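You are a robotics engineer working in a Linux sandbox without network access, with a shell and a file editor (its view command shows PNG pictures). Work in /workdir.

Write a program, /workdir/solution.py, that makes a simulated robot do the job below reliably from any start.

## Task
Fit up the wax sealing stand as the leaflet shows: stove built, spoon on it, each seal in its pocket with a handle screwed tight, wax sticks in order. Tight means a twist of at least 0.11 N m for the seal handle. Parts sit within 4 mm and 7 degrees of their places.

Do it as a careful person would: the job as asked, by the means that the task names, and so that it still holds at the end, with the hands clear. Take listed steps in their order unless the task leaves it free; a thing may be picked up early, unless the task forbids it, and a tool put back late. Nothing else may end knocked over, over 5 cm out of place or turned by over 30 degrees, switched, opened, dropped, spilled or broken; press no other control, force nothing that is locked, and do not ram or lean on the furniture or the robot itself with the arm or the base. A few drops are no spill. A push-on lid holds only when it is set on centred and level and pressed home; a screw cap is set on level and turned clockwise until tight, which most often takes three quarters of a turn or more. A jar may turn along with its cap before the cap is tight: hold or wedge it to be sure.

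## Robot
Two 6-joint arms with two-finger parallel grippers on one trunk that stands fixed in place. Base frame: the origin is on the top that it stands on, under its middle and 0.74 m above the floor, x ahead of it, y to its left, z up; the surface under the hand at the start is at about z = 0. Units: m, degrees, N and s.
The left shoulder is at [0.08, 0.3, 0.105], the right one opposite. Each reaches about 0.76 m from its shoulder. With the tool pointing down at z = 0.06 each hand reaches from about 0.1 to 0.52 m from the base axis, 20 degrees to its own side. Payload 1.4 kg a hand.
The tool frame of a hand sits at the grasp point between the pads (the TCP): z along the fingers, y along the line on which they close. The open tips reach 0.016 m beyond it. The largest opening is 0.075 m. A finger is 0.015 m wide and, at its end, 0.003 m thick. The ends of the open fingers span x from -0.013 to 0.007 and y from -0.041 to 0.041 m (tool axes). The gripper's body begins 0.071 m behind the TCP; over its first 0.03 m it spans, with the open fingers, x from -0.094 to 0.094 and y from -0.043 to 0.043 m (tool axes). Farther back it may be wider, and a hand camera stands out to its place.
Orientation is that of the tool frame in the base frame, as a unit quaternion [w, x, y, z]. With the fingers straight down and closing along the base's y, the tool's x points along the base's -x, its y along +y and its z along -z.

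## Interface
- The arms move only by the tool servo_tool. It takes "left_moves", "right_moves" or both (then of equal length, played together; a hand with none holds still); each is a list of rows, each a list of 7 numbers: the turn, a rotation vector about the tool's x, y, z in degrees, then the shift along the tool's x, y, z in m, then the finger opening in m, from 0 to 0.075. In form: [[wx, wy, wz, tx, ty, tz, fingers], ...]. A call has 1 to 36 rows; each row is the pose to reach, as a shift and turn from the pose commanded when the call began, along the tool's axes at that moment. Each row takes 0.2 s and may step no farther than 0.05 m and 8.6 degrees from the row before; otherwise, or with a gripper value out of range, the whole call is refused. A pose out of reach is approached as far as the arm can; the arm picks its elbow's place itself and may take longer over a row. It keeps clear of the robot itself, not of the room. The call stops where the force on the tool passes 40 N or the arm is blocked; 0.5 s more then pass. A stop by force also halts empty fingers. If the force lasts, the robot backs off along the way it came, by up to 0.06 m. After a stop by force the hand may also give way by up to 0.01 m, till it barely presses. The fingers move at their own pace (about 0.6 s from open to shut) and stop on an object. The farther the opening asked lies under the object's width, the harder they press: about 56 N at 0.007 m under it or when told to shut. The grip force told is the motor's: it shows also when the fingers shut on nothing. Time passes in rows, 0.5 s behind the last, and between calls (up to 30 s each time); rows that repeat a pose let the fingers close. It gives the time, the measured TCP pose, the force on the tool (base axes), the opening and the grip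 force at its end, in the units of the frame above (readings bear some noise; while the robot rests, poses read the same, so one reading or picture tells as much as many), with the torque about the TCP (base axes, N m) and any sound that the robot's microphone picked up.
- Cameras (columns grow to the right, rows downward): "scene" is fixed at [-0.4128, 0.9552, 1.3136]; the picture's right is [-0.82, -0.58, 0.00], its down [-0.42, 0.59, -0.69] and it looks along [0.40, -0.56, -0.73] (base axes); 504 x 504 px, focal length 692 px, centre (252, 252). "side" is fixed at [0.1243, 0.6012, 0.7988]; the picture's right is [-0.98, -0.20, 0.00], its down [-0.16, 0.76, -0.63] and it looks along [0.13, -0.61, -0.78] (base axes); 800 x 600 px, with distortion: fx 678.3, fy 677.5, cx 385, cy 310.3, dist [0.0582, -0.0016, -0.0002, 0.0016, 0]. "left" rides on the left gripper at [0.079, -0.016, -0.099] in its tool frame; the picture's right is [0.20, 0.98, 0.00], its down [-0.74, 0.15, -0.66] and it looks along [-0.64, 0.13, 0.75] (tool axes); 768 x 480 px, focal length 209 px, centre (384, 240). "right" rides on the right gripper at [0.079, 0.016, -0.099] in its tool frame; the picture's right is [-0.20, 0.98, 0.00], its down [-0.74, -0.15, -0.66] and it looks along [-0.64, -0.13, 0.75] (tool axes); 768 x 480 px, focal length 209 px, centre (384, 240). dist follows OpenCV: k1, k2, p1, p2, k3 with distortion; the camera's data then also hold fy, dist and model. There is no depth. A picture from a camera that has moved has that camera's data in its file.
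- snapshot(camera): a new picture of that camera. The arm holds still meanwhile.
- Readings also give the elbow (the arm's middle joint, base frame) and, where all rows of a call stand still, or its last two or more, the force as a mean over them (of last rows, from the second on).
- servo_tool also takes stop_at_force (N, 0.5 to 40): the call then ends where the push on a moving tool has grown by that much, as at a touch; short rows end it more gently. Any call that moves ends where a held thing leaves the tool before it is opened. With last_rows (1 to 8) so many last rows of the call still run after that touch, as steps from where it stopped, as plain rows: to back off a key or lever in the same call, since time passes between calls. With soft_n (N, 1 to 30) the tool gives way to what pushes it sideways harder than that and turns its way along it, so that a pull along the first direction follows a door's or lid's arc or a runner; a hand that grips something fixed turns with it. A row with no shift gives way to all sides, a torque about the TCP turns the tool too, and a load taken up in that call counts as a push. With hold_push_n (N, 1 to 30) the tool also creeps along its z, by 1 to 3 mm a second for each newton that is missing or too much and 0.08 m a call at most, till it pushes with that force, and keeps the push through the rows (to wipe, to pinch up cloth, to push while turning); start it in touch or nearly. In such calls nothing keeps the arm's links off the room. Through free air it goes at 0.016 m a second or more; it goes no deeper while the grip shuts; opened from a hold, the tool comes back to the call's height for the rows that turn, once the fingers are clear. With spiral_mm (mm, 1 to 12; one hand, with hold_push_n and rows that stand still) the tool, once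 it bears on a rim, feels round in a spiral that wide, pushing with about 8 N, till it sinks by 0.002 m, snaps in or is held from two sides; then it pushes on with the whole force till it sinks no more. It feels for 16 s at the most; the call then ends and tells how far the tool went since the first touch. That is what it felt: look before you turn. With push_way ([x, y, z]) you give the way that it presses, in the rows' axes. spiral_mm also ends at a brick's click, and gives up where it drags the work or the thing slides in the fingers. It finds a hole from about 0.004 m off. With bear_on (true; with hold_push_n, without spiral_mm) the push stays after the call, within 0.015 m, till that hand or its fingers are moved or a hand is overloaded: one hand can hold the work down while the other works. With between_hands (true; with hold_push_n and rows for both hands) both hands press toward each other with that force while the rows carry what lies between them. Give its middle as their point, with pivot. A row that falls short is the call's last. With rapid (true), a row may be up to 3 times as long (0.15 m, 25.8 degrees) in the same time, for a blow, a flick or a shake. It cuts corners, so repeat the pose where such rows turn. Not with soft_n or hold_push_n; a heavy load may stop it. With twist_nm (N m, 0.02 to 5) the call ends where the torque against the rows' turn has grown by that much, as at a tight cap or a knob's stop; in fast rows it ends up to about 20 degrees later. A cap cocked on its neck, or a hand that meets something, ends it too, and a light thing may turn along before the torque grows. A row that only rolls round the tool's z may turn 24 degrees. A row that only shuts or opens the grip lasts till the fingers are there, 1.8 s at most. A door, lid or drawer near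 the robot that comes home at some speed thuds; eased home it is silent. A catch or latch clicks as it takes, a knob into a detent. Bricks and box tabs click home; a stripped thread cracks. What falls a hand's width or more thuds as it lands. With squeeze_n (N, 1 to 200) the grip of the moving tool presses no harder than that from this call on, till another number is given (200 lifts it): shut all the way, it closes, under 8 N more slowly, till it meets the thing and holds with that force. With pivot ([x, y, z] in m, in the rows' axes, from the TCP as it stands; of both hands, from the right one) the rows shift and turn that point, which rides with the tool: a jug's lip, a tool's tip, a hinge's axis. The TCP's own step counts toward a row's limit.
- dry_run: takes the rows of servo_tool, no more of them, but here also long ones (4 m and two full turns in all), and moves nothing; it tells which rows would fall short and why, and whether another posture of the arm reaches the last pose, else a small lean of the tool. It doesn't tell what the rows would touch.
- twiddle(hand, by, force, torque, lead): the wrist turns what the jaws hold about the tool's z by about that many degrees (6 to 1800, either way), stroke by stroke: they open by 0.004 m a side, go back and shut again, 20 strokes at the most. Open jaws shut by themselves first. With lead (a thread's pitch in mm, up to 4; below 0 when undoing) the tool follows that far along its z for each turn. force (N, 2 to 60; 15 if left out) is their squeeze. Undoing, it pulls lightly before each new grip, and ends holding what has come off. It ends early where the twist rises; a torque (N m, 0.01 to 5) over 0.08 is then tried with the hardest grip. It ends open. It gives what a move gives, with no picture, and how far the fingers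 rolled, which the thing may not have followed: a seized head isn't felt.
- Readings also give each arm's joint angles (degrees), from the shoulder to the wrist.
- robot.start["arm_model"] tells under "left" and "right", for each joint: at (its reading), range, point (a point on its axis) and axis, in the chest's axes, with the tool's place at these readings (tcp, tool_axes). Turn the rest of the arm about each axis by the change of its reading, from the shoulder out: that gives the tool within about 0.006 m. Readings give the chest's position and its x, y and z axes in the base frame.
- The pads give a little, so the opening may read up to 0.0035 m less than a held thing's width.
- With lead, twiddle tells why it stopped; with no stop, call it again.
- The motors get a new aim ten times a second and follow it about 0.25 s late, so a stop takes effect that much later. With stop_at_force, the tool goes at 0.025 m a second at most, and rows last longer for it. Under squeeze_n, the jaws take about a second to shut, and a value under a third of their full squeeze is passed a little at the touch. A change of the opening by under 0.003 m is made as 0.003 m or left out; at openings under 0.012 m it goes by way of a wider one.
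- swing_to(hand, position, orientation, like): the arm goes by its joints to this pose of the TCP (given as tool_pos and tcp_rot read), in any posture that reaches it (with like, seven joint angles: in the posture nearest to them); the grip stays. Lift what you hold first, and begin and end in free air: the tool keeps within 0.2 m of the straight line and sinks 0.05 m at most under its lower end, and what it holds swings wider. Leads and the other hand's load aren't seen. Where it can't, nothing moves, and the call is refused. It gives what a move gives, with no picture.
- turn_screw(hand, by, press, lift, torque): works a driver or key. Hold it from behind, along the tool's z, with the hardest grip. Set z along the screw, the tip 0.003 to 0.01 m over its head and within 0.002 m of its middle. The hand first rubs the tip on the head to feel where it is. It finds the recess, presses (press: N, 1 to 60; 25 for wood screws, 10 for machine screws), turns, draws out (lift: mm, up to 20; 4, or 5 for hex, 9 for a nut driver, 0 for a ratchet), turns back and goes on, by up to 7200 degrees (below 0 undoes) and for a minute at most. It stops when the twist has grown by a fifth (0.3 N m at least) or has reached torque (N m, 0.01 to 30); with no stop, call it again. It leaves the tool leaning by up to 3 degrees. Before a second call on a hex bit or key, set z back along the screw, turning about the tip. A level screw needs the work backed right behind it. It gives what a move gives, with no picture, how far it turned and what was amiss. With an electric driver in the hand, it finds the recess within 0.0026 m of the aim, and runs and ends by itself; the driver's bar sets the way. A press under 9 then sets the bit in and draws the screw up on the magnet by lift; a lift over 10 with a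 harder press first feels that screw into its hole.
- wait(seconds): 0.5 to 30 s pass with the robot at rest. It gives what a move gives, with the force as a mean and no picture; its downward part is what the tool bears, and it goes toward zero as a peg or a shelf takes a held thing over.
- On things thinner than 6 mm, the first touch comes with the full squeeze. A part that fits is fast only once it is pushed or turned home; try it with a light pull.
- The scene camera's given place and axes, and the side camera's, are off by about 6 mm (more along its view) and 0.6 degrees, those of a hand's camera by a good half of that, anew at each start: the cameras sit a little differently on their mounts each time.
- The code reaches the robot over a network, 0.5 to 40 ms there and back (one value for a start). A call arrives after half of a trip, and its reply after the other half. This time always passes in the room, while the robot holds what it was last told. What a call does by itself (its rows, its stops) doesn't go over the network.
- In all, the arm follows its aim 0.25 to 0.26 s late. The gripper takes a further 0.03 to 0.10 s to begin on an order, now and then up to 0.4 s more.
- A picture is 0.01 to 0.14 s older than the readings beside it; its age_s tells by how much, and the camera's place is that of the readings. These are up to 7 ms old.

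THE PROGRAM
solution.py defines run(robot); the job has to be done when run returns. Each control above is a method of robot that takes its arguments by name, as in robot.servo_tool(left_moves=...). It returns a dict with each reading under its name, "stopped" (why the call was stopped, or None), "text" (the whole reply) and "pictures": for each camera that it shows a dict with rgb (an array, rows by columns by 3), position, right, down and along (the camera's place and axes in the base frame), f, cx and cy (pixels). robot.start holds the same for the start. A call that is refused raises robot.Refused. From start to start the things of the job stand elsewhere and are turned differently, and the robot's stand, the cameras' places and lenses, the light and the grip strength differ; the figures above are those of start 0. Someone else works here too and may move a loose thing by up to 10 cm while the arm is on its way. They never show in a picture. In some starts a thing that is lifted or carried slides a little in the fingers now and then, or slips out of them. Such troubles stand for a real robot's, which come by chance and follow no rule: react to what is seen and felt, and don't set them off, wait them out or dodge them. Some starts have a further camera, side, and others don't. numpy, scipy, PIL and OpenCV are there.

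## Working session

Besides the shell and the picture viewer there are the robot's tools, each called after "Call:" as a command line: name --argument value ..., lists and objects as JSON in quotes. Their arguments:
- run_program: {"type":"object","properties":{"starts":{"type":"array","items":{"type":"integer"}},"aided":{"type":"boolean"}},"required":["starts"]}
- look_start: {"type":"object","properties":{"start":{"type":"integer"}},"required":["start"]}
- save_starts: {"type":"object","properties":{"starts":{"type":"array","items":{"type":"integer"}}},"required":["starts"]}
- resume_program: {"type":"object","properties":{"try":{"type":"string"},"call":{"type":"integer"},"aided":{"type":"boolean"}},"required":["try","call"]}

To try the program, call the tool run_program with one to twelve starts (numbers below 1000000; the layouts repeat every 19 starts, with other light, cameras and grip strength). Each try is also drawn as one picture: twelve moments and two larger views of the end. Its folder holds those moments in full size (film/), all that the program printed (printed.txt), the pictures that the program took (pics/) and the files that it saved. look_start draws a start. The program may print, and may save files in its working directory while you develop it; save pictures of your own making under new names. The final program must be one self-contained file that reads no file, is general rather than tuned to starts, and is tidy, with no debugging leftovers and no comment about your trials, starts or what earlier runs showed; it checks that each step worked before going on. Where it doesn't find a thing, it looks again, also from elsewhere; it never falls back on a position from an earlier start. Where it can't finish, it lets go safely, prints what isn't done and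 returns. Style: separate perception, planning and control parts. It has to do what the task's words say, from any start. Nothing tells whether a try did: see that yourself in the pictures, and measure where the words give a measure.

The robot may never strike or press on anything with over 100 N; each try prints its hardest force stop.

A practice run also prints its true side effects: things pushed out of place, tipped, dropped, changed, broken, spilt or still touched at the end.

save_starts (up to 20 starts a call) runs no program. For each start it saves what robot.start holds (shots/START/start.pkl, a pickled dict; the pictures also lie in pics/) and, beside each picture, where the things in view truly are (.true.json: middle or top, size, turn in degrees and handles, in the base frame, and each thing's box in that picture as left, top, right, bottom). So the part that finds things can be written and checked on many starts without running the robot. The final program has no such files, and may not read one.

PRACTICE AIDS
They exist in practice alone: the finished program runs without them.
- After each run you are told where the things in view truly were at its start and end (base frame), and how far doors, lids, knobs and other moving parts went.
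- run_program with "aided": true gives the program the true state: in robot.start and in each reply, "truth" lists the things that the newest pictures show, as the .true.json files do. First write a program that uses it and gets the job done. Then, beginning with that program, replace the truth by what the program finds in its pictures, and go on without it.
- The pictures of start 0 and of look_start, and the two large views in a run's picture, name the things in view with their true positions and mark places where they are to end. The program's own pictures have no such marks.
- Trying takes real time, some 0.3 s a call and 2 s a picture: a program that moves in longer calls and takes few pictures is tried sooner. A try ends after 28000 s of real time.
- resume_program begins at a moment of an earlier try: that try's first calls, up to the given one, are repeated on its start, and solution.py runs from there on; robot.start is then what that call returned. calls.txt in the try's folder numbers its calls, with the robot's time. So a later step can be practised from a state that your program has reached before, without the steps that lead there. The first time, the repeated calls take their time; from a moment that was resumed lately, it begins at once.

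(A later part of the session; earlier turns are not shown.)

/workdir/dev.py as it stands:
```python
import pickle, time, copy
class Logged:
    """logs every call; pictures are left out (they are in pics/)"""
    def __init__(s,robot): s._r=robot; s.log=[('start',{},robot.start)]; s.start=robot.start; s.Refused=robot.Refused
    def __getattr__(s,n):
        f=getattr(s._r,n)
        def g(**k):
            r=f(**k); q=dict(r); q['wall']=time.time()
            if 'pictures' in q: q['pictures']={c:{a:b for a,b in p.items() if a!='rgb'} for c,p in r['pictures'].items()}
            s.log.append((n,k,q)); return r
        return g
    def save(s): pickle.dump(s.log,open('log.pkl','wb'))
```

```bash
cd /workdir && cat xp.py | head -120; ls runs | tail -50
```

```text
"""helpers for experiments"""
import sys,time,pickle,traceback
from main import *
from dev import Logged
np.set_printoptions(suppress=True,precision=1,linewidth=200)
LOG=[]
def say(*a):
    with open('my.txt','a') as f: print(*a,file=f)
def fmt(g): return f'{g[:3]*1e3} {deg(g[3:])}'
def view(a,x,y,z,roll=0,pitch=0):
    return tool_pose([x,y,z],heading(np.array([x,y])-a.calibration.state[:2])+rad(roll),rad(pitch))
def anchor(a):
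    sg=1 if a.side=='left' else -1
    a.line(view(a,-0.05,sg*0.29,0.17,0,5),view(a,-0.06,sg*0.13,0.17,sg*10,5),step=.03)
    assert a.find_stand()
    for v in [(-.04,sg*.04,.15,sg*40,20),(-.1,sg*.08,.14,-sg*20,5),(-.02,sg*.1,.14,sg*10,25)]:
        try: a.line(view(a,*v),step=.03,turn=rad(6));a.look()
        except Trouble: say('unreachable',v)
def settle(a,T,tol=.001,n=4):
    for k in range(n):
        a.line(T);a.look();e=gap(a.tool,T);say('   settle',fmt(e))
        if np.linalg.norm(e[:3])<tol: break
def stand_of(robot):
    return next((np.array(t['centre'])*[1,1,0] for n,k,r in robot.log for t in r.get('truth',[]) if t['name']=='sealing stand'),np.zeros(3))
def truth(robot,name,near=None):
    S=stand_of(robot)
    for n,k,r in robot.log[::-1]:
        c=[t for t in r.get('truth',[]) if t['name']==name]
        if c:
            t=min(c,key=lambda t:np.linalg.norm((t['centre']-S)[:2]-near[:2])) if near is not None else c[0]
            return '(%.0f %.0f %.0f y%.0f t%.0f)'%(*(np.array(t['centre'])-S)*1e3,t['yaw'],t['tilt'])
def wrapped(go):
    def run(robot):
        robot=Logged(robot);with_truth(robot)
        try: go(robot)
        except Exception: say(traceback.format_exc())
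        finally: robot.save();pickle.dump(PICS,open('pics.pkl','wb'))
    return run
def ramp(a,b,n):
    g=gap(b[0],a[0]);return [(nudged(a[0],g*k/n),a[1]+(b[1]-a[1])*k/n) for k in range(0,n+1)]

def true_parts(robot,scene):
    """seed the scene from the truth"""
    T={}
    for n,k,r in robot.log:
        for t in r.get('truth',[]): T[(t['name'],)+tuple(np.round(np.array(t['centre'][:2])/.01))]=t
    S=np.array([t['centre'] for t in T.values() if t['name']=='sealing stand'][0])*[1,1,0]
    
    K={'tea light':TEA_LIGHT,'stove plate':PLATE,'seal handle':HANDLE,'melting spoon':SPOON,'stove leg':LEG,'sealing wax stick':STICKS['red'],**{k.name:k for k in SEALS.values()}}
    for t in T.values():
        if t['name'] not in K: continue
        k=K[t['name']];c=np.array(t['centre'])-S;R=spin(Z,rad(t['yaw']+{'hexagon seal':30,'oval seal':90,'melting spoon':180}.get(t['name'],0)))@spin(Y,rad(t['tilt']))
        if any(p.pose is not None and p.kind.name[-5:]==k.name[-5:] and np.linalg.norm(carry(p.pose,k.middle)-c)<.01 for p in scene.parts): continue
        k=STICKS[['blue','red','green'][int(round((c[0]+.03)/.045))]] if 'stick' in t['name'] else k
        P=frame(c-R@k.middle,R);next(p for p in scene.parts if p.kind is k and p.pose is None).pose=P
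def reyaw(scene,part,pics):
    k=part.kind;c=carry(part.pose,k.middle);best=None
    for a in rad(np.arange(0,360,10)):
        P=turned(part.pose,Z*a,c)
        f=fit_shape(k.shape,P,doubt([.002]*3,[3,3,6],lever=P[:3,:3]@k.middle),[(p,p.pose) for p in pics],reaches=(4,2))
        if best is None or f.support>best.support: best=f
    part.pose=best.pose;say('reyaw',best.support,best.count)
def in_hand(a):
    p=a.look();k=a.load.part.kind
    f=fit_shape(k.shape,a.load.pose,doubt([.0007,.0003,.0007],[.5,1.5,.5],lever=-a.load.pose[:3,3]),[(p,p.mount)])
    say('   in hand',fmt(gap(f.pose,a.load.pose)),f.count,'%.2f'%f.support);a.load.pose=f.pose
def pick(scene,part,plan):
    a=plan.arm;a.fingers=min(plan.width+2*FINGER_ROOM,.075)
    a.travel(backed(part.pose@plan.grasp,HOVER));pics=[]
    for h in (None,.012,0,0):
        if h is not None: a.line(backed(part.pose@plan.grasp,h))
        pics.append(a.look());f=scene.track(part,pics);e=gap(a.tool,backed(part.pose@plan.grasp,HOVER if h is None else h))
        say('  pick',h,fmt(e),f.count,'%.2f'%f.support,pics[-1].counts)
        if h==0 and np.linalg.norm(e[:3])<.0015: break
    r=a.grip(0,part.kind.squeeze);a.load=Load(part,inv(a.tool)@part.pose);a.load.pose[1,3]-=carry(a.load.pose,plan.grasp[:3,3])[1];part.pose=None
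    say('  gripped',a.opening,r[a.side+'_gripper_force']);in_hand(a)
    a.line(backed(a.tool,HOVER));in_hand(a)

import main
_f0=main.Arm.follow
def _follow(s,path,**o):
    q0=s.joints.copy();r=_f0(s,path,**o)
    with open('moves.txt','a') as f: print(int(s.side=='left'),*s.joints,*(s.joints-q0),*(s.aim-s.joints),*s.slack,*(s.joints-s.calibration.PLAY*s.slack-path[-1]),*s.bias,file=f)
    return r
main.Arm.follow=_follow

PICS=[]
_l0=main.Arm.look
def _look(s,picture=None):
    p=_l0(s,picture);p.call=len(s.robot.log)-1
    PICS.append(dict(call=p.call,side=s.side,pose=p.pose,mount=p.mount,opening=p.opening,located=p.located,counts=p.counts,stand=s.scene.landmarks.stand.copy(),tool=s.tool,load=s.load and (s.load.part.kind.name,s.load.pose.copy())));return p
main.Arm.look=_look
def with_truth(robot):
    def TRUE(part,scene):
        n='sealing wax stick' if 'stick' in part.kind.name else part.kind.name
        return truth(robot,n,carry(scene.pose(part),part.kind.middle)) if 'truth' in robot.start else ''
    def HELD(arm,pose):
        if 'truth' not in robot.start: return ''
        k=arm.load.part.kind;n='sealing wax stick' if 'stick' in k.name else k.name
        S=stand_of(robot)
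        P=arm.tool@pose;c=carry(P,k.middle)
        r=[r for n_,k_,r in robot.log[::-1][:40] if n_=='snapshot'][:1]
        c_=[t for t in (r[0].get('truth',[]) if r else []) if t['name']==n]
        if not c_: return 'T?'
        t=min(c_,key=lambda t:np.linalg.norm(t['centre']-S-c))
        return 'T(%.0f %.0f %.0f t%.0f/%.0f)'%(*(c-t['centre']+S)*1e3,deg(angle_between(P[:3,2],Z)),t['tilt'])
    def NOW(job): return '%.0f/%d'%([r['time_s'] for n,k,r in robot.log if 'time_s' in r][-1],len(robot.log)-1)
    main.TRUE,main.HELD,main.NOW=TRUE,HELD,NOW
005_start0
005_start1
005_start14
005_start6
010_start0
011_start0
012_start0
013_start0
014_start0
015_start0
016_start0
016_start1
016_start2
016_start3
016_start4
016_start5
017_start22
017_start24
017_start27
017_start28
017_start29
017_start31
017_start33
017_start37
018_start1
018_start2
018_start3
018_start4
019_start47
019_start48
019_start52
019_start56
020_start49
020_start50
020_start71
020_start75
021_start26
021_start32
021_start34
021_start88
022_start32
022_start35
022_start36
022_start38
022_start39
022_start41
022_start43
022_start46
```

```bash
cd /workdir && for r in runs/02[0-2]*; do echo == $r; awk '/^melting spoon/{f=1} /^red wax/{f=0} f' $r/my.txt | grep -E "^melting|in hand|WITNESS|seated|TROUBLE|track melting|gripped" | cut -c1-190 | head -24; done
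```

```text
== runs/020_start49
melting spoon left 3.51 [[64.0, 28.0, 101.0, 71.0, 96.0, 29.0], [17.0, 22.0, 89.0, 60.0, 70.0, 113.0]] t 1033/501
    track melting spoon 0.1 0.7 -0.1 | -0.1 0.3 -1.3 159 0.54
    track melting spoon 0.0 0.8 -0.1 | -0.2 0.3 -1.6 313 0.56
    track melting spoon -0.2 0.6 -0.2 | -0.6 0.8 -1.6 481 0.56
  gripped 0.0099 0.012
   in hand -0.1 -4.6 2.1 | 19.8 -0.6 7.0 115 0.35 0.70 9.1 0.0099 DOUBT T(1 0 1 t17/6)
   in hand 0.1 -4.8 1.2 | 20.0 -0.4 6.9 114 0.46 0.71 8.2 0.0099 DOUBT T(-1 -0 1 t2/22)
   WITNESS 2 [125. 122. -22.] 0.1 -4.7 1.5 | 19.7 0.3 6.8 207 0.33 0.53 T(1 -0 -0 t20/21)
TROUBLE a pose is out of reach t 1074/519 attempt:2291 fill:2281 place:2168 insert:2137 settle:1849 line:1840 path_of:1776
   in hand 0.0 -0.2 0.0 | 0.5 -0.0 0.0 114 0.72 0.72 0.3 0.0099  T(0 0 -2 t3/4)
melting spoon left 1.53 [[48.0, -3.0, 129.0, 47.0, 110.0, 82.0], [28.0, 29.0, 72.0, 67.0, 72.0, -55.0]] t 1118/544
    track melting spoon -0.1 -0.0 -0.0 | -0.0 0.0 -0.0 145 0.71
    track melting spoon -0.1 -0.1 -0.2 | -0.1 0.1 -0.0 292 0.73
    track melting spoon -0.1 -0.1 -0.2 | -0.1 0.1 -0.1 436 0.73
  gripped 0.0105 0.012
   in hand 2.1 -0.6 -0.7 | 2.4 1.0 -0.8 45 0.59 0.74 2.8 0.0105 DOUBT T(0 -0 -1 t2/4)
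   in hand 1.9 -0.8 -1.1 | 3.5 0.8 -1.3 42 0.54 0.76 2.9 0.0105 DOUBT T(-0 1 -1 t2/2)
   WITNESS 2 [-129. -118.  -25.] -0.2 -0.6 -0.3 | 2.8 -0.8 -1.0 133 0.44 0.51 T(-0 -0 -0 t3/2)
   in hand 0.2 -0.0 0.0 | 0.1 0.1 0.1 45 0.55 0.55 0.3 0.0105  T(-1 0 -1 t1/6)
   in hand 0.2 -0.0 -0.0 | 0.1 0.1 0.1 44 0.62 0.62 0.3 0.0105  T(-0 0 -0 t2/5)
   in hand 0.2 -0.0 -0.0 | 0.1 0.1 0.1 44 0.62 0.62 0.3 0.0105  T(-0 0 -1 t2/5)
    track melting spoon -0.5 0.4 -0.1 | -0.2 -0.1 0.2 281 0.64
  seated True (23 84 88 y-89 t0)
== runs/020_start50
melting spoon left 4.48 [[38.0, -2.0, 132.0, 68.0, 86.0, 105.0], [55.0, 36.0, 64.0, 67.0, 105.0, -34.0]] t 945/485
    track melting spoon 0.0 -0.3 -0.2 | -0.1 0.0 -0.1 136 0.68
    track melting spoon 0.0 -0.4 -0.3 | -0.2 0.0 -0.1 272 0.70
    track melting spoon 0.0 -0.5 -0.3 | -0.2 0.0 -0.1 408 0.71
    track melting spoon 0.0 -0.6 -0.4 | -0.2 0.0 -0.1 544 0.72
    track melting spoon 0.0 -0.6 -0.4 | -0.2 0.0 -0.1 544 0.71
  gripped 0.0101 0.012
   in hand 0.0 -0.0 0.0 | 0.0 0.0 -0.0 39 0.71 0.72 0.1 0.0101  T(-0 0 -1 t3/4)
   in hand 0.1 0.0 -0.0 | 0.1 -0.0 -0.1 39 0.75 0.78 0.1 0.0101  T(0 0 -1 t2/1)
   in hand 0.1 0.0 -0.0 | 0.1 -0.0 -0.1 39 0.74 0.74 0.1 0.0101  T(0 1 0 t1/0)
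   in hand 0.0 0.0 -0.0 | 0.1 -0.0 -0.1 36 0.72 0.72 0.1 0.0101  T(1 0 -1 t2/1)
   in hand 0.1 0.0 0.0 | 0.1 -0.0 -0.1 36 0.73 0.73 0.2 0.0101  T(0 1 -1 t2/0)
    track melting spoon -0.6 0.8 -0.2 | -0.3 0.1 -0.0 273 0.74
  seated True (23 84 88 y-90 t0)
== runs/020_start71
melting spoon right 3.43 [[74.0, -8.0, 138.0, 40.0, 105.0, -15.0], [47.0, 40.0, 57.0, 62.0, 94.0, -45.0]] t 1122/560
    track melting spoon 0.3 0.1 0.0 | 0.0 -0.0 0.1 170 0.60
    track melting spoon 0.3 0.2 0.0 | 0.0 -0.0 0.1 335 0.60
    track melting spoon 0.4 0.2 -0.0 | 0.1 -0.1 0.0 503 0.60
  gripped 0.0099 0.012
   in hand -1.0 0.9 -0.1 | -1.6 -0.1 0.7 127 0.56 0.62 1.4 0.0099  T(-0 0 -1 t4/7)
   in hand -1.0 0.9 -0.5 | -1.6 0.3 0.7 127 0.58 0.64 1.5 0.0099  T(0 -0 -0 t1/3)
   in hand -1.0 1.0 -0.4 | -2.4 0.2 0.8 127 0.61 0.61 1.6 0.0099  T(-0 0 -1 t2/2)
   in hand -1.0 0.9 -0.3 | -1.7 0.1 0.7 127 0.59 0.59 1.5 0.0099  T(-0 -1 -1 t1/2)
   in hand -1.0 0.9 -0.5 | -1.7 0.3 0.7 129 0.60 0.60 1.5 0.0099  T(1 0 -2 t1/2)
    track melting spoon -0.7 0.1 0.1 | -0.1 -0.3 -0.0 340 0.66
  seated True (23 83 88 y-90 t0)
== runs/020_start75
melting spoon left 1.61 [[-27.0, -26.0, 148.0, 39.0, 62.0, -54.0], [17.0, 26.0, 78.0, 68.0, 61.0, -73.0]] t 1173/589
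    track melting spoon -0.1 0.0 -0.1 | 0.0 0.0 -0.2 158 0.51
    track melting spoon -0.2 0.0 -0.4 | 0.1 0.3 -0.3 302 0.56
    track melting spoon -0.3 0.0 -0.4 | 0.1 0.3 -0.4 437 0.55
  gripped 0.0105 0.012
   in hand 0.9 -0.3 -2.1 | 1.6 -0.3 -0.9 51 0.62 0.75 2.7 0.0105 DOUBT T(-0 -0 -0 t3/4)
   in hand 1.9 -0.5 -2.4 | 2.1 0.2 -1.1 50 0.36 0.65 3.4 0.0105 DOUBT T(-0 1 -0 t1/1)
   WITNESS 2 [-126. -171.    6.] 1.0 0.1 0.9 | -0.6 1.3 0.5 235 0.43 0.44 T(-0 1 -1 t3/1)
   in hand -0.3 0.0 -0.4 | 0.0 -0.7 0.1 50 0.32 0.32 0.8 0.0105  T(-0 0 -1 t1/1)
   in hand 0.0 -0.0 -0.1 | 0.1 -0.2 0.1 47 0.37 0.37 0.3 0.0105  T(-0 0 -1 t3/1)
   in hand -0.2 -0.0 -0.3 | 0.0 -0.5 0.1 48 0.34 0.34 0.6 0.0105  T(-0 0 -1 t2/0)
    track melting spoon -0.4 0.3 -0.2 | -0.1 -0.0 -0.1 280 0.52
  seated True (24 84 88 y-90 t0)
== runs/021_start26
melting spoon left 1.44 [[50.0, -14.0, 141.0, 28.0, 66.0, -38.0], [18.0, 24.0, 81.0, 66.0, 62.0, -68.0]] t 1106/565
    track melting spoon -0.0 0.2 -0.1 | 0.0 -0.0 -0.1 167 0.61
    track melting spoon -0.0 0.3 -0.2 | 0.1 0.0 -0.2 315 0.59
    track melting spoon 0.0 0.3 -0.2 | 0.1 0.0 -0.2 444 0.58
  gripped 0.0106 0.012
   in hand 0.3 -0.4 -1.7 | 1.9 -0.6 -1.1 52 0.56 0.63 2.4 0.0106 DOUBT T(1 0 -0 t2/3)
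   in hand 1.7 -0.1 -0.2 | 0.5 0.6 -0.3 48 0.53 0.66 1.7 0.0106 DOUBT T(-0 1 -0 t1/1)
   WITNESS 2 [ -89. -233.  -30.] 1.8 0.1 0.9 | -0.7 0.9 0.5 190 0.44 0.50 T(-0 1 -0 t3/1)
   in hand -0.5 0.0 -0.4 | 0.0 -0.4 -0.1 50 0.60 0.60 0.7 0.0106  T(-1 2 -1 t1/1)
   in hand -0.3 0.0 -0.3 | -0.0 -0.3 -0.1 50 0.65 0.65 0.5 0.0106  T(-0 1 -2 t3/1)
   in hand -0.3 0.0 -0.3 | 0.0 -0.4 -0.1 50 0.61 0.61 0.5 0.0106  T(0 1 -1 t2/0)
    track melting spoon -0.4 0.3 0.0 | -0.3 0.0 0.2 278 0.52
  seated True (23 84 88 y-90 t0)
== runs/021_start32
== runs/021_start34
melting spoon right 2.65 [[60.0, 28.0, 91.0, 65.0, 108.0, 79.0], [43.0, 36.0, 62.0, 56.0, 81.0, -45.0]] t 1087/521
    track melting spoon 0.2 0.4 -0.1 | -0.0 -0.1 -0.3 179 0.70
    track melting spoon 0.2 0.4 -0.1 | -0.1 -0.1 -0.3 352 0.71
    track melting spoon 0.2 0.4 -0.1 | -0.1 -0.1 -0.3 528 0.71
  gripped 0.0103 0.012
   in hand 0.1 -0.3 0.3 | -0.2 -0.2 -0.2 120 0.66 0.70 0.5 0.0103  T(0 0 -0 t2/4)
   in hand 0.3 -0.1 -0.0 | 0.1 0.1 -0.1 120 0.60 0.61 0.3 0.0103  T(0 -0 -1 t1/1)
   in hand 0.3 -0.2 -0.1 | 0.2 0.1 -0.1 120 0.63 0.63 0.4 0.0103  T(-0 -1 -0 t1/1)
   in hand 0.3 -0.2 0.0 | 0.2 0.1 -0.2 120 0.65 0.65 0.4 0.0103  T(-0 -1 -0 t2/0)
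   in hand 0.3 -0.2 0.0 | 0.1 0.1 -0.2 120 0.64 0.64 0.4 0.0103  T(-0 0 -0 t2/0)
    track melting spoon -0.3 -0.3 -0.1 | -0.1 -0.0 -0.2 357 0.66
  seated True (24 82 88 y-90 t0)
== runs/021_start88
melting spoon left 4.39 [[43.0, -12.0, 138.0, 62.0, 88.0, 110.0], [51.0, 41.0, 54.0, 77.0, 97.0, -37.0]] t 1140/567
    track melting spoon 0.0 -0.4 -0.2 | -0.1 0.0 -0.1 143 0.69
    track melting spoon -0.1 -0.6 -0.4 | -0.2 0.0 -0.0 285 0.73
    track melting spoon -0.2 -0.7 -0.6 | -0.3 0.1 0.1 422 0.71
    track melting spoon -0.2 -0.8 -0.7 | -0.4 0.1 0.1 559 0.70
    track melting spoon -0.3 -0.8 -0.7 | -0.4 0.1 0.2 555 0.68
  gripped 0.0104 0.012
   in hand 2.0 -1.7 1.1 | 8.3 2.4 0.1 35 0.37 0.72 4.4 0.0102 DOUBT T(1 0 -1 t3/9)
   in hand 2.2 -1.3 0.7 | 6.6 2.4 0.0 35 0.39 0.73 4.2 0.0102 DOUBT T(-0 0 -1 t2/9)
   WITNESS 2 [-125. -265. -119.] 0.1 -2.8 -0.8 | 13.8 -0.3 0.1 193 0.36 0.46 T(-1 0 -1 t14/9)
   in hand 0.1 -0.0 0.1 | 0.0 0.1 0.0 32 0.27 0.27 0.1 0.01  T(-0 1 -2 t2/5)
   in hand 0.1 -0.0 0.1 | 0.0 0.1 0.0 30 0.30 0.30 0.1 0.01  T(-1 1 -1 t2/4)
   in hand 0.1 -0.0 0.1 | 0.0 0.1 0.0 30 0.29 0.29 0.1 0.01  T(-0 0 -2 t2/4)
    track melting spoon -0.3 0.5 -0.3 | -0.2 0.0 0.3 279 0.62
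  seated True (22 84 88 y-89 t0)
== runs/022_start32
melting spoon right 2.00 [[59.0, 12.0, 112.0, 53.0, 106.0, 70.0], [44.0, 40.0, 55.0, 72.0, 74.0, -46.0]] t 1010/487
    track melting spoon 0.1 0.3 -0.1 | -0.0 -0.1 -0.1 165 0.72
    track melting spoon 0.2 0.4 -0.2 | -0.0 -0.1 -0.1 328 0.72
    track melting spoon 0.3 0.4 -0.3 | -0.0 -0.2 -0.1 503 0.72
  gripped 0.0103 0.012
   in hand 0.0 0.0 0.6 | 0.2 -0.5 -0.0 122 0.66 0.67 0.8 0.0103  T(0 1 -1 t2/4)
   in hand 0.2 -0.0 0.2 | 0.7 -0.1 -0.2 123 0.61 0.62 0.5 0.0103  T(-0 -0 -1 t1/1)
   in hand 0.3 -0.1 0.1 | 0.8 -0.0 -0.2 123 0.60 0.60 0.5 0.0103  T(0 -1 -1 t1/0)
   in hand 0.3 -0.1 0.1 | 0.9 -0.0 -0.2 123 0.63 0.63 0.5 0.0103  T(-0 -1 -1 t1/0)
   in hand 0.2 -0.1 0.1 | 0.9 -0.0 -0.3 123 0.64 0.64 0.5 0.0103  T(-0 0 -0 t2/0)
    track melting spoon -0.4 0.0 -0.2 | -0.0 -0.0 -0.4 352 0.69
  seated True (24 83 88 y-90 t0)
== runs/022_start35
melting spoon left 2.26 [[62.0, 13.0, 111.0, 59.0, 102.0, 106.0], [36.0, 27.0, 76.0, 72.0, 83.0, -54.0]] t 1085/510
    track melting spoon -0.0 -0.4 -0.2 | -0.1 0.0 -0.1 144 0.75
    track melting spoon -0.1 -0.5 -0.3 | -0.1 0.0 -0.2 287 0.75
    track melting spoon -0.2 -0.6 -0.3 | -0.1 0.0 -0.2 427 0.75
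  gripped 0.0106 0.012
   in hand 1.8 -0.9 0.2 | 4.2 1.3 -0.7 40 0.64 0.74 2.5 0.0106 DOUBT T(0 -0 -0 t2/4)
   in hand 1.8 -0.6 -0.7 | 3.2 1.0 -0.6 42 0.55 0.79 3.0 0.0106 DOUBT T(-0 -0 -0 t2/0)
   WITNESS 2 [ -90. -256.   33.] 0.6 0.1 1.8 | -0.9 0.5 0.4 171 0.43 0.52 T(-0 -0 -1 t2/0)
   in hand 0.1 -0.0 0.0 | 0.0 0.1 0.1 41 0.55 0.55 0.2 0.0106  T(-0 1 -2 t2/0)
   in hand 0.1 -0.0 0.1 | 0.0 0.1 0.1 41 0.56 0.56 0.3 0.0106  T(-0 1 -2 t2/1)
   in hand 0.1 -0.0 0.0 | 0.0 0.1 0.1 39 0.53 0.53 0.2 0.0106  T(-0 1 -2 t2/1)
    track melting spoon -0.3 0.6 -0.4 | 0.1 -0.1 0.5 272 0.67
  seated True (24 83 88 y-90 t0)
== runs/022_start36
melting spoon left 2.61 [[48.0, 20.0, 107.0, 67.0, 94.0, -23.0], [24.0, 19.0, 90.0, 69.0, 83.0, 110.0]] t 1082/538
    track melting spoon 0.2 -0.3 -0.1 | -0.1 -0.0 0.0 146 0.75
    track melting spoon 0.2 -0.4 -0.2 | -0.1 -0.0 0.0 297 0.75
    track melting spoon 0.3 -0.4 -0.3 | -0.2 -0.0 0.1 453 0.75
  gripped 0.0108 0.012
   in hand -0.2 0.5 0.3 | 0.3 -0.3 0.5 107 0.69 0.70 0.9 0.0108  T(0 -0 -1 t3/4)
   in hand 0.2 0.6 -0.7 | -0.4 0.6 0.3 105 0.70 0.71 1.1 0.0108  T(1 -0 -1 t2/2)
   in hand 0.3 0.7 -0.8 | -0.6 0.7 0.3 105 0.72 0.72 1.3 0.0108  T(0 0 -1 t1/1)
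   in hand 0.3 0.7 -0.9 | -0.5 0.7 0.3 105 0.71 0.71 1.3 0.0108  T(0 1 0 t3/2)
   in hand 0.3 0.7 -1.0 | -0.6 0.8 0.3 105 0.74 0.74 1.5 0.0108  T(1 1 -1 t1/1)
    track melting spoon 0.3 -0.4 0.7 | -0.6 0.2 0.4 317 0.67
  seated True (25 82 88 y-90 t0)
== runs/022_start38
melting spoon left 1.92 [[82.0, 23.0, 100.0, 39.0, 89.0, -33.0], [33.0, 14.0, 95.0, 54.0, 78.0, -59.0]] t 1084/545
    track melting spoon -0.3 0.1 -0.0 | -0.0 0.0 -0.2 150 0.26
TROUBLE the melting spoon is not where it was t 1097/550 attempt:2330 fill:2319 pick:2035
melting spoon left 1.97 [[81.0, 17.0, 110.0, 25.0, 83.0, -30.0], [30.0, 10.0, 101.0, 47.0, 69.0, -60.0]] t 1119/563
    track melting spoon -0.2 0.1 0.1 | 0.1 -0.0 -0.3 148 0.52
    track melting spoon -0.1 0.1 0.1 | 0.1 -0.0 -0.3 294 0.53
    track melting spoon -0.1 0.1 0.0 | 0.0 0.0 -0.3 413 0.52
  gripped 0.0101 0.012
   in hand 2.2 -0.3 -0.9 | 1.5 1.2 -0.8 42 0.57 0.65 2.8 0.0099 DOUBT T(1 1 0 t4/9)
   in hand 1.3 0.3 -1.9 | -1.4 0.1 1.0 43 0.50 0.64 2.5 0.0099 DOUBT T(-0 2 -1 t1/8)
   WITNESS 2 [ -90. -251.   -7.] -1.4 3.6 0.2 | -15.7 -1.3 9.6 130 0.39 0.47 T(1 -1 0 t19/9)
   in hand 0.1 -0.0 -0.0 | 0.1 0.2 0.1 53 0.44 0.44 0.4 0.0099  T(1 0 -1 t2/28)
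   in hand 0.2 -0.0 0.0 | 0.0 0.2 0.1 52 0.44 0.44 0.3 0.0099  T(1 1 -1 t2/29)
   in hand -0.1 0.0 -0.3 | -0.0 -0.5 0.1 54 0.42 0.42 0.7 0.0099  T(1 1 -2 t1/30)
   in hand -0.1 0.0 -0.1 | -0.1 -0.1 0.1 53 0.28 0.28 0.2 0.0099  T(1 1 -2 t2/30)
    track melting spoon -1.3 0.2 0.9 | -1.4 -0.2 -0.3 294 0.40
  seated True (22 82 91 y-91 t29)
== runs/022_start39
melting spoon left 2.86 [[38.0, 22.0, 105.0, 67.0, 97.0, -36.0], [14.0, 28.0, 77.0, 77.0, 82.0, 105.0]] t 905/461
    track melting spoon 0.3 0.1 -0.1 | -0.0 0.0 -0.2 134 0.70
    track melting spoon 0.4 0.1 -0.1 | -0.0 0.0 -0.3 270 0.69
    track melting spoon 0.4 0.1 -0.2 | -0.0 0.0 -0.2 417 0.70
    track melting spoon 0.4 0.1 -0.2 | -0.0 0.0 -0.2 567 0.72
    track melting spoon 0.4 0.1 -0.2 | -0.0 0.0 -0.2 585 0.73
  gripped 0.0109 0.012
   in hand -0.1 0.4 0.1 | 0.1 -0.1 0.3 106 0.71 0.71 0.5 0.0109  T(0 -1 -1 t2/4)
   in hand 0.3 0.4 -0.7 | -0.5 0.6 0.1 103 0.74 0.75 1.0 0.0109  T(0 0 -1 t1/2)
   in hand 0.3 0.3 -0.7 | -0.4 0.6 0.1 103 0.76 0.76 1.0 0.0109  T(0 0 -1 t1/1)
   in hand 0.7 0.5 -1.7 | -0.8 1.4 0.0 102 0.75 0.75 2.3 0.0109 DOUBT T(1 0 -1 t2/1)
   in hand 0.7 0.5 -1.7 | -0.8 1.4 0.0 102 0.77 0.77 2.3 0.0109 DOUBT T(0 0 -0 t2/0)
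  seated False (24 83 88 y-90 t0)
== runs/022_start41
melting spoon left 1.39 [[68.0, 11.0, 118.0, 17.0, 93.0, 7.0], [30.0, 31.0, 71.0, 62.0, 65.0, -56.0]] t 1156/571
    track melting spoon -0.1 0.1 -0.1 | 0.1 0.0 -0.0 156 0.67
    track melting spoon -0.2 0.1 -0.2 | 0.1 0.1 -0.1 308 0.65
    track melting spoon -0.2 0.1 -0.3 | 0.2 0.1 -0.1 441 0.64
  gripped 0.0103 0.012
   in hand 0.9 -0.6 -0.8 | 2.6 0.1 -1.5 44 0.55 0.64 1.6 0.0103  T(-1 0 -1 t2/3)
   in hand -0.5 0.0 -0.6 | -0.1 -0.7 0.1 47 0.60 0.64 0.9 0.0103  T(0 1 0 t1/1)
   in hand -0.2 0.0 -0.3 | 0.0 -0.4 0.0 48 0.58 0.58 0.5 0.0103  T(0 2 1 t2/2)
   in hand -0.1 0.0 -0.3 | 0.0 -0.4 -0.0 46 0.59 0.59 0.4 0.0103  T(-0 1 -0 t2/2)
   in hand -0.1 0.0 -0.3 | 0.0 -0.4 -0.0 46 0.58 0.58 0.5 0.0103  T(-0 1 0 t2/1)
    track melting spoon -1.0 -0.0 0.4 | -0.3 -0.0 -0.2 282 0.61
  seated True (23 81 88 y-90 t0)
== runs/022_start43
melting spoon left 1.41 [[58.0, -13.0, 137.0, 40.0, 106.0, 56.0], [34.0, 34.0, 64.0, 67.0, 71.0, -55.0]] t 1090/586
    track melting spoon -0.2 0.5 -0.2 | 0.0 0.0 0.3 143 0.62
    track melting spoon -0.3 0.6 -0.3 | 0.0 0.1 0.4 287 0.62
    track melting spoon -0.4 0.6 -0.4 | -0.0 0.2 0.4 433 0.64
  gripped 0.0104 0.012
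   in hand 0.8 0.7 -0.8 | -3.3 -0.9 1.2 45 0.54 0.75 2.0 0.0104  T(1 -1 0 t2/4)
   in hand 0.8 -0.5 -1.9 | 2.6 -1.2 -1.0 42 0.52 0.72 2.9 0.0104 DOUBT T(-0 0 -0 t1/1)
   WITNESS 2 [ -98. -169.   -5.] -0.9 1.2 -0.8 | -5.5 -2.5 2.0 123 0.33 0.55 T(0 -0 1 t7/1)
   in hand 0.1 0.0 0.0 | -0.1 0.2 0.1 46 0.65 0.65 0.3 0.0104  T(0 1 -1 t2/5)
TROUBLE a pose is out of reach t 1136/611 attempt:2330 fill:2320 place:2206 insert:2171 line:1877 path_of:1813
   in hand 0.0 0.0 0.1 | -0.1 0.3 0.1 46 0.73 0.77 0.4 0.0104 DOUBT T(0 0 -0 t2/6)
melting spoon left 1.38 [[49.0, -11.0, 135.0, 36.0, 103.0, 44.0], [34.0, 34.0, 63.0, 68.0, 71.0, -55.0]] t 1168/633
    track melting spoon -0.1 0.1 -0.0 | 0.0 0.0 0.0 145 0.70
    track melting spoon -0.1 0.1 -0.0 | 0.0 0.1 0.0 291 0.69
    track melting spoon -0.2 0.1 -0.2 | -0.0 0.3 -0.0 435 0.71
  gripped 0.0104 0.012
   in hand 0.2 -0.1 0.0 | 0.2 0.1 0.0 44 0.71 0.76 0.2 0.0104  T(-0 0 -1 t2/3)
   in hand 1.2 0.9 -1.2 | -3.9 0.4 1.4 45 0.65 0.78 2.4 0.0104 DOUBT T(0 1 -1 t1/1)
   WITNESS 2 [ -98. -165.   -5.] -1.2 1.4 -0.3 | -6.4 -1.4 2.5 128 0.50 0.57 T(1 -1 -0 t7/1)
   in hand 0.1 0.0 -0.0 | -0.1 0.0 0.1 45 0.66 0.66 0.2 0.0104  T(-0 -0 -2 t3/5)
TROUBLE a pose is out of reach t 1209/658 attempt:2330 fill:2320 place:2206 insert:2171 line:1877 path_of:1813
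   in hand 0.1 0.1 0.1 | -0.1 0.1 0.0 45 0.73 0.76 0.2 0.0104 DOUBT T(0 -0 -1 t2/7)
melting spoon left 1.38 [[48.0, -12.0, 136.0, 36.0, 103.0, 44.0], [34.0, 34.0, 63.0, 68.0, 71.0, -55.0]] t 1241/680
    track melting spoon -0.1 0.1 0.0 | 0.0 0.0 0.1 144 0.70
== runs/022_start46
melting spoon left 1.95 [[78.0, 11.0, 117.0, 22.0, 102.0, 0.0], [24.0, 17.0, 90.0, 55.0, 76.0, -67.0]] t 1096/558
    track melting spoon -0.1 -0.0 0.1 | -0.0 -0.2 -0.1 149 0.63
    track melting spoon -0.0 0.0 0.2 | -0.0 -0.3 -0.0 292 0.63
    track melting spoon 0.0 0.0 0.3 | 0.0 -0.4 -0.0 437 0.62
  gripped 0.01 0.012
   in hand 1.5 -2.4 -0.6 | 11.4 2.7 -4.1 41 0.15 0.68 5.3 0.0096 DOUBT T(1 1 -1 t8/10)
   in hand 1.4 -2.0 -1.2 | 9.2 2.3 -3.3 41 0.27 0.76 5.2 0.0096 DOUBT T(1 1 -2 t2/10)
   WITNESS 2 [ -98. -228.  -45.] 0.8 -2.4 -0.6 | 10.9 2.0 -3.8 150 0.25 0.55 T(0 0 0 t12/11)
   in hand 0.1 0.0 -0.0 | -0.1 0.0 0.1 41 0.74 0.74 0.1 0.0096  T(0 1 -0 t1/1)
   in hand 0.0 0.1 -0.0 | -0.2 0.0 0.1 38 0.74 0.74 0.1 0.0096  T(0 1 -1 t2/1)
   in hand -0.1 0.1 -0.2 | -0.1 -0.4 -0.1 38 0.73 0.73 0.4 0.0096  T(-0 2 -1 t2/0)
    track melting spoon -0.8 0.3 -0.1 | -0.6 0.0 -0.4 281 0.58
  seated True (23 84 88 y-90 t0)
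```

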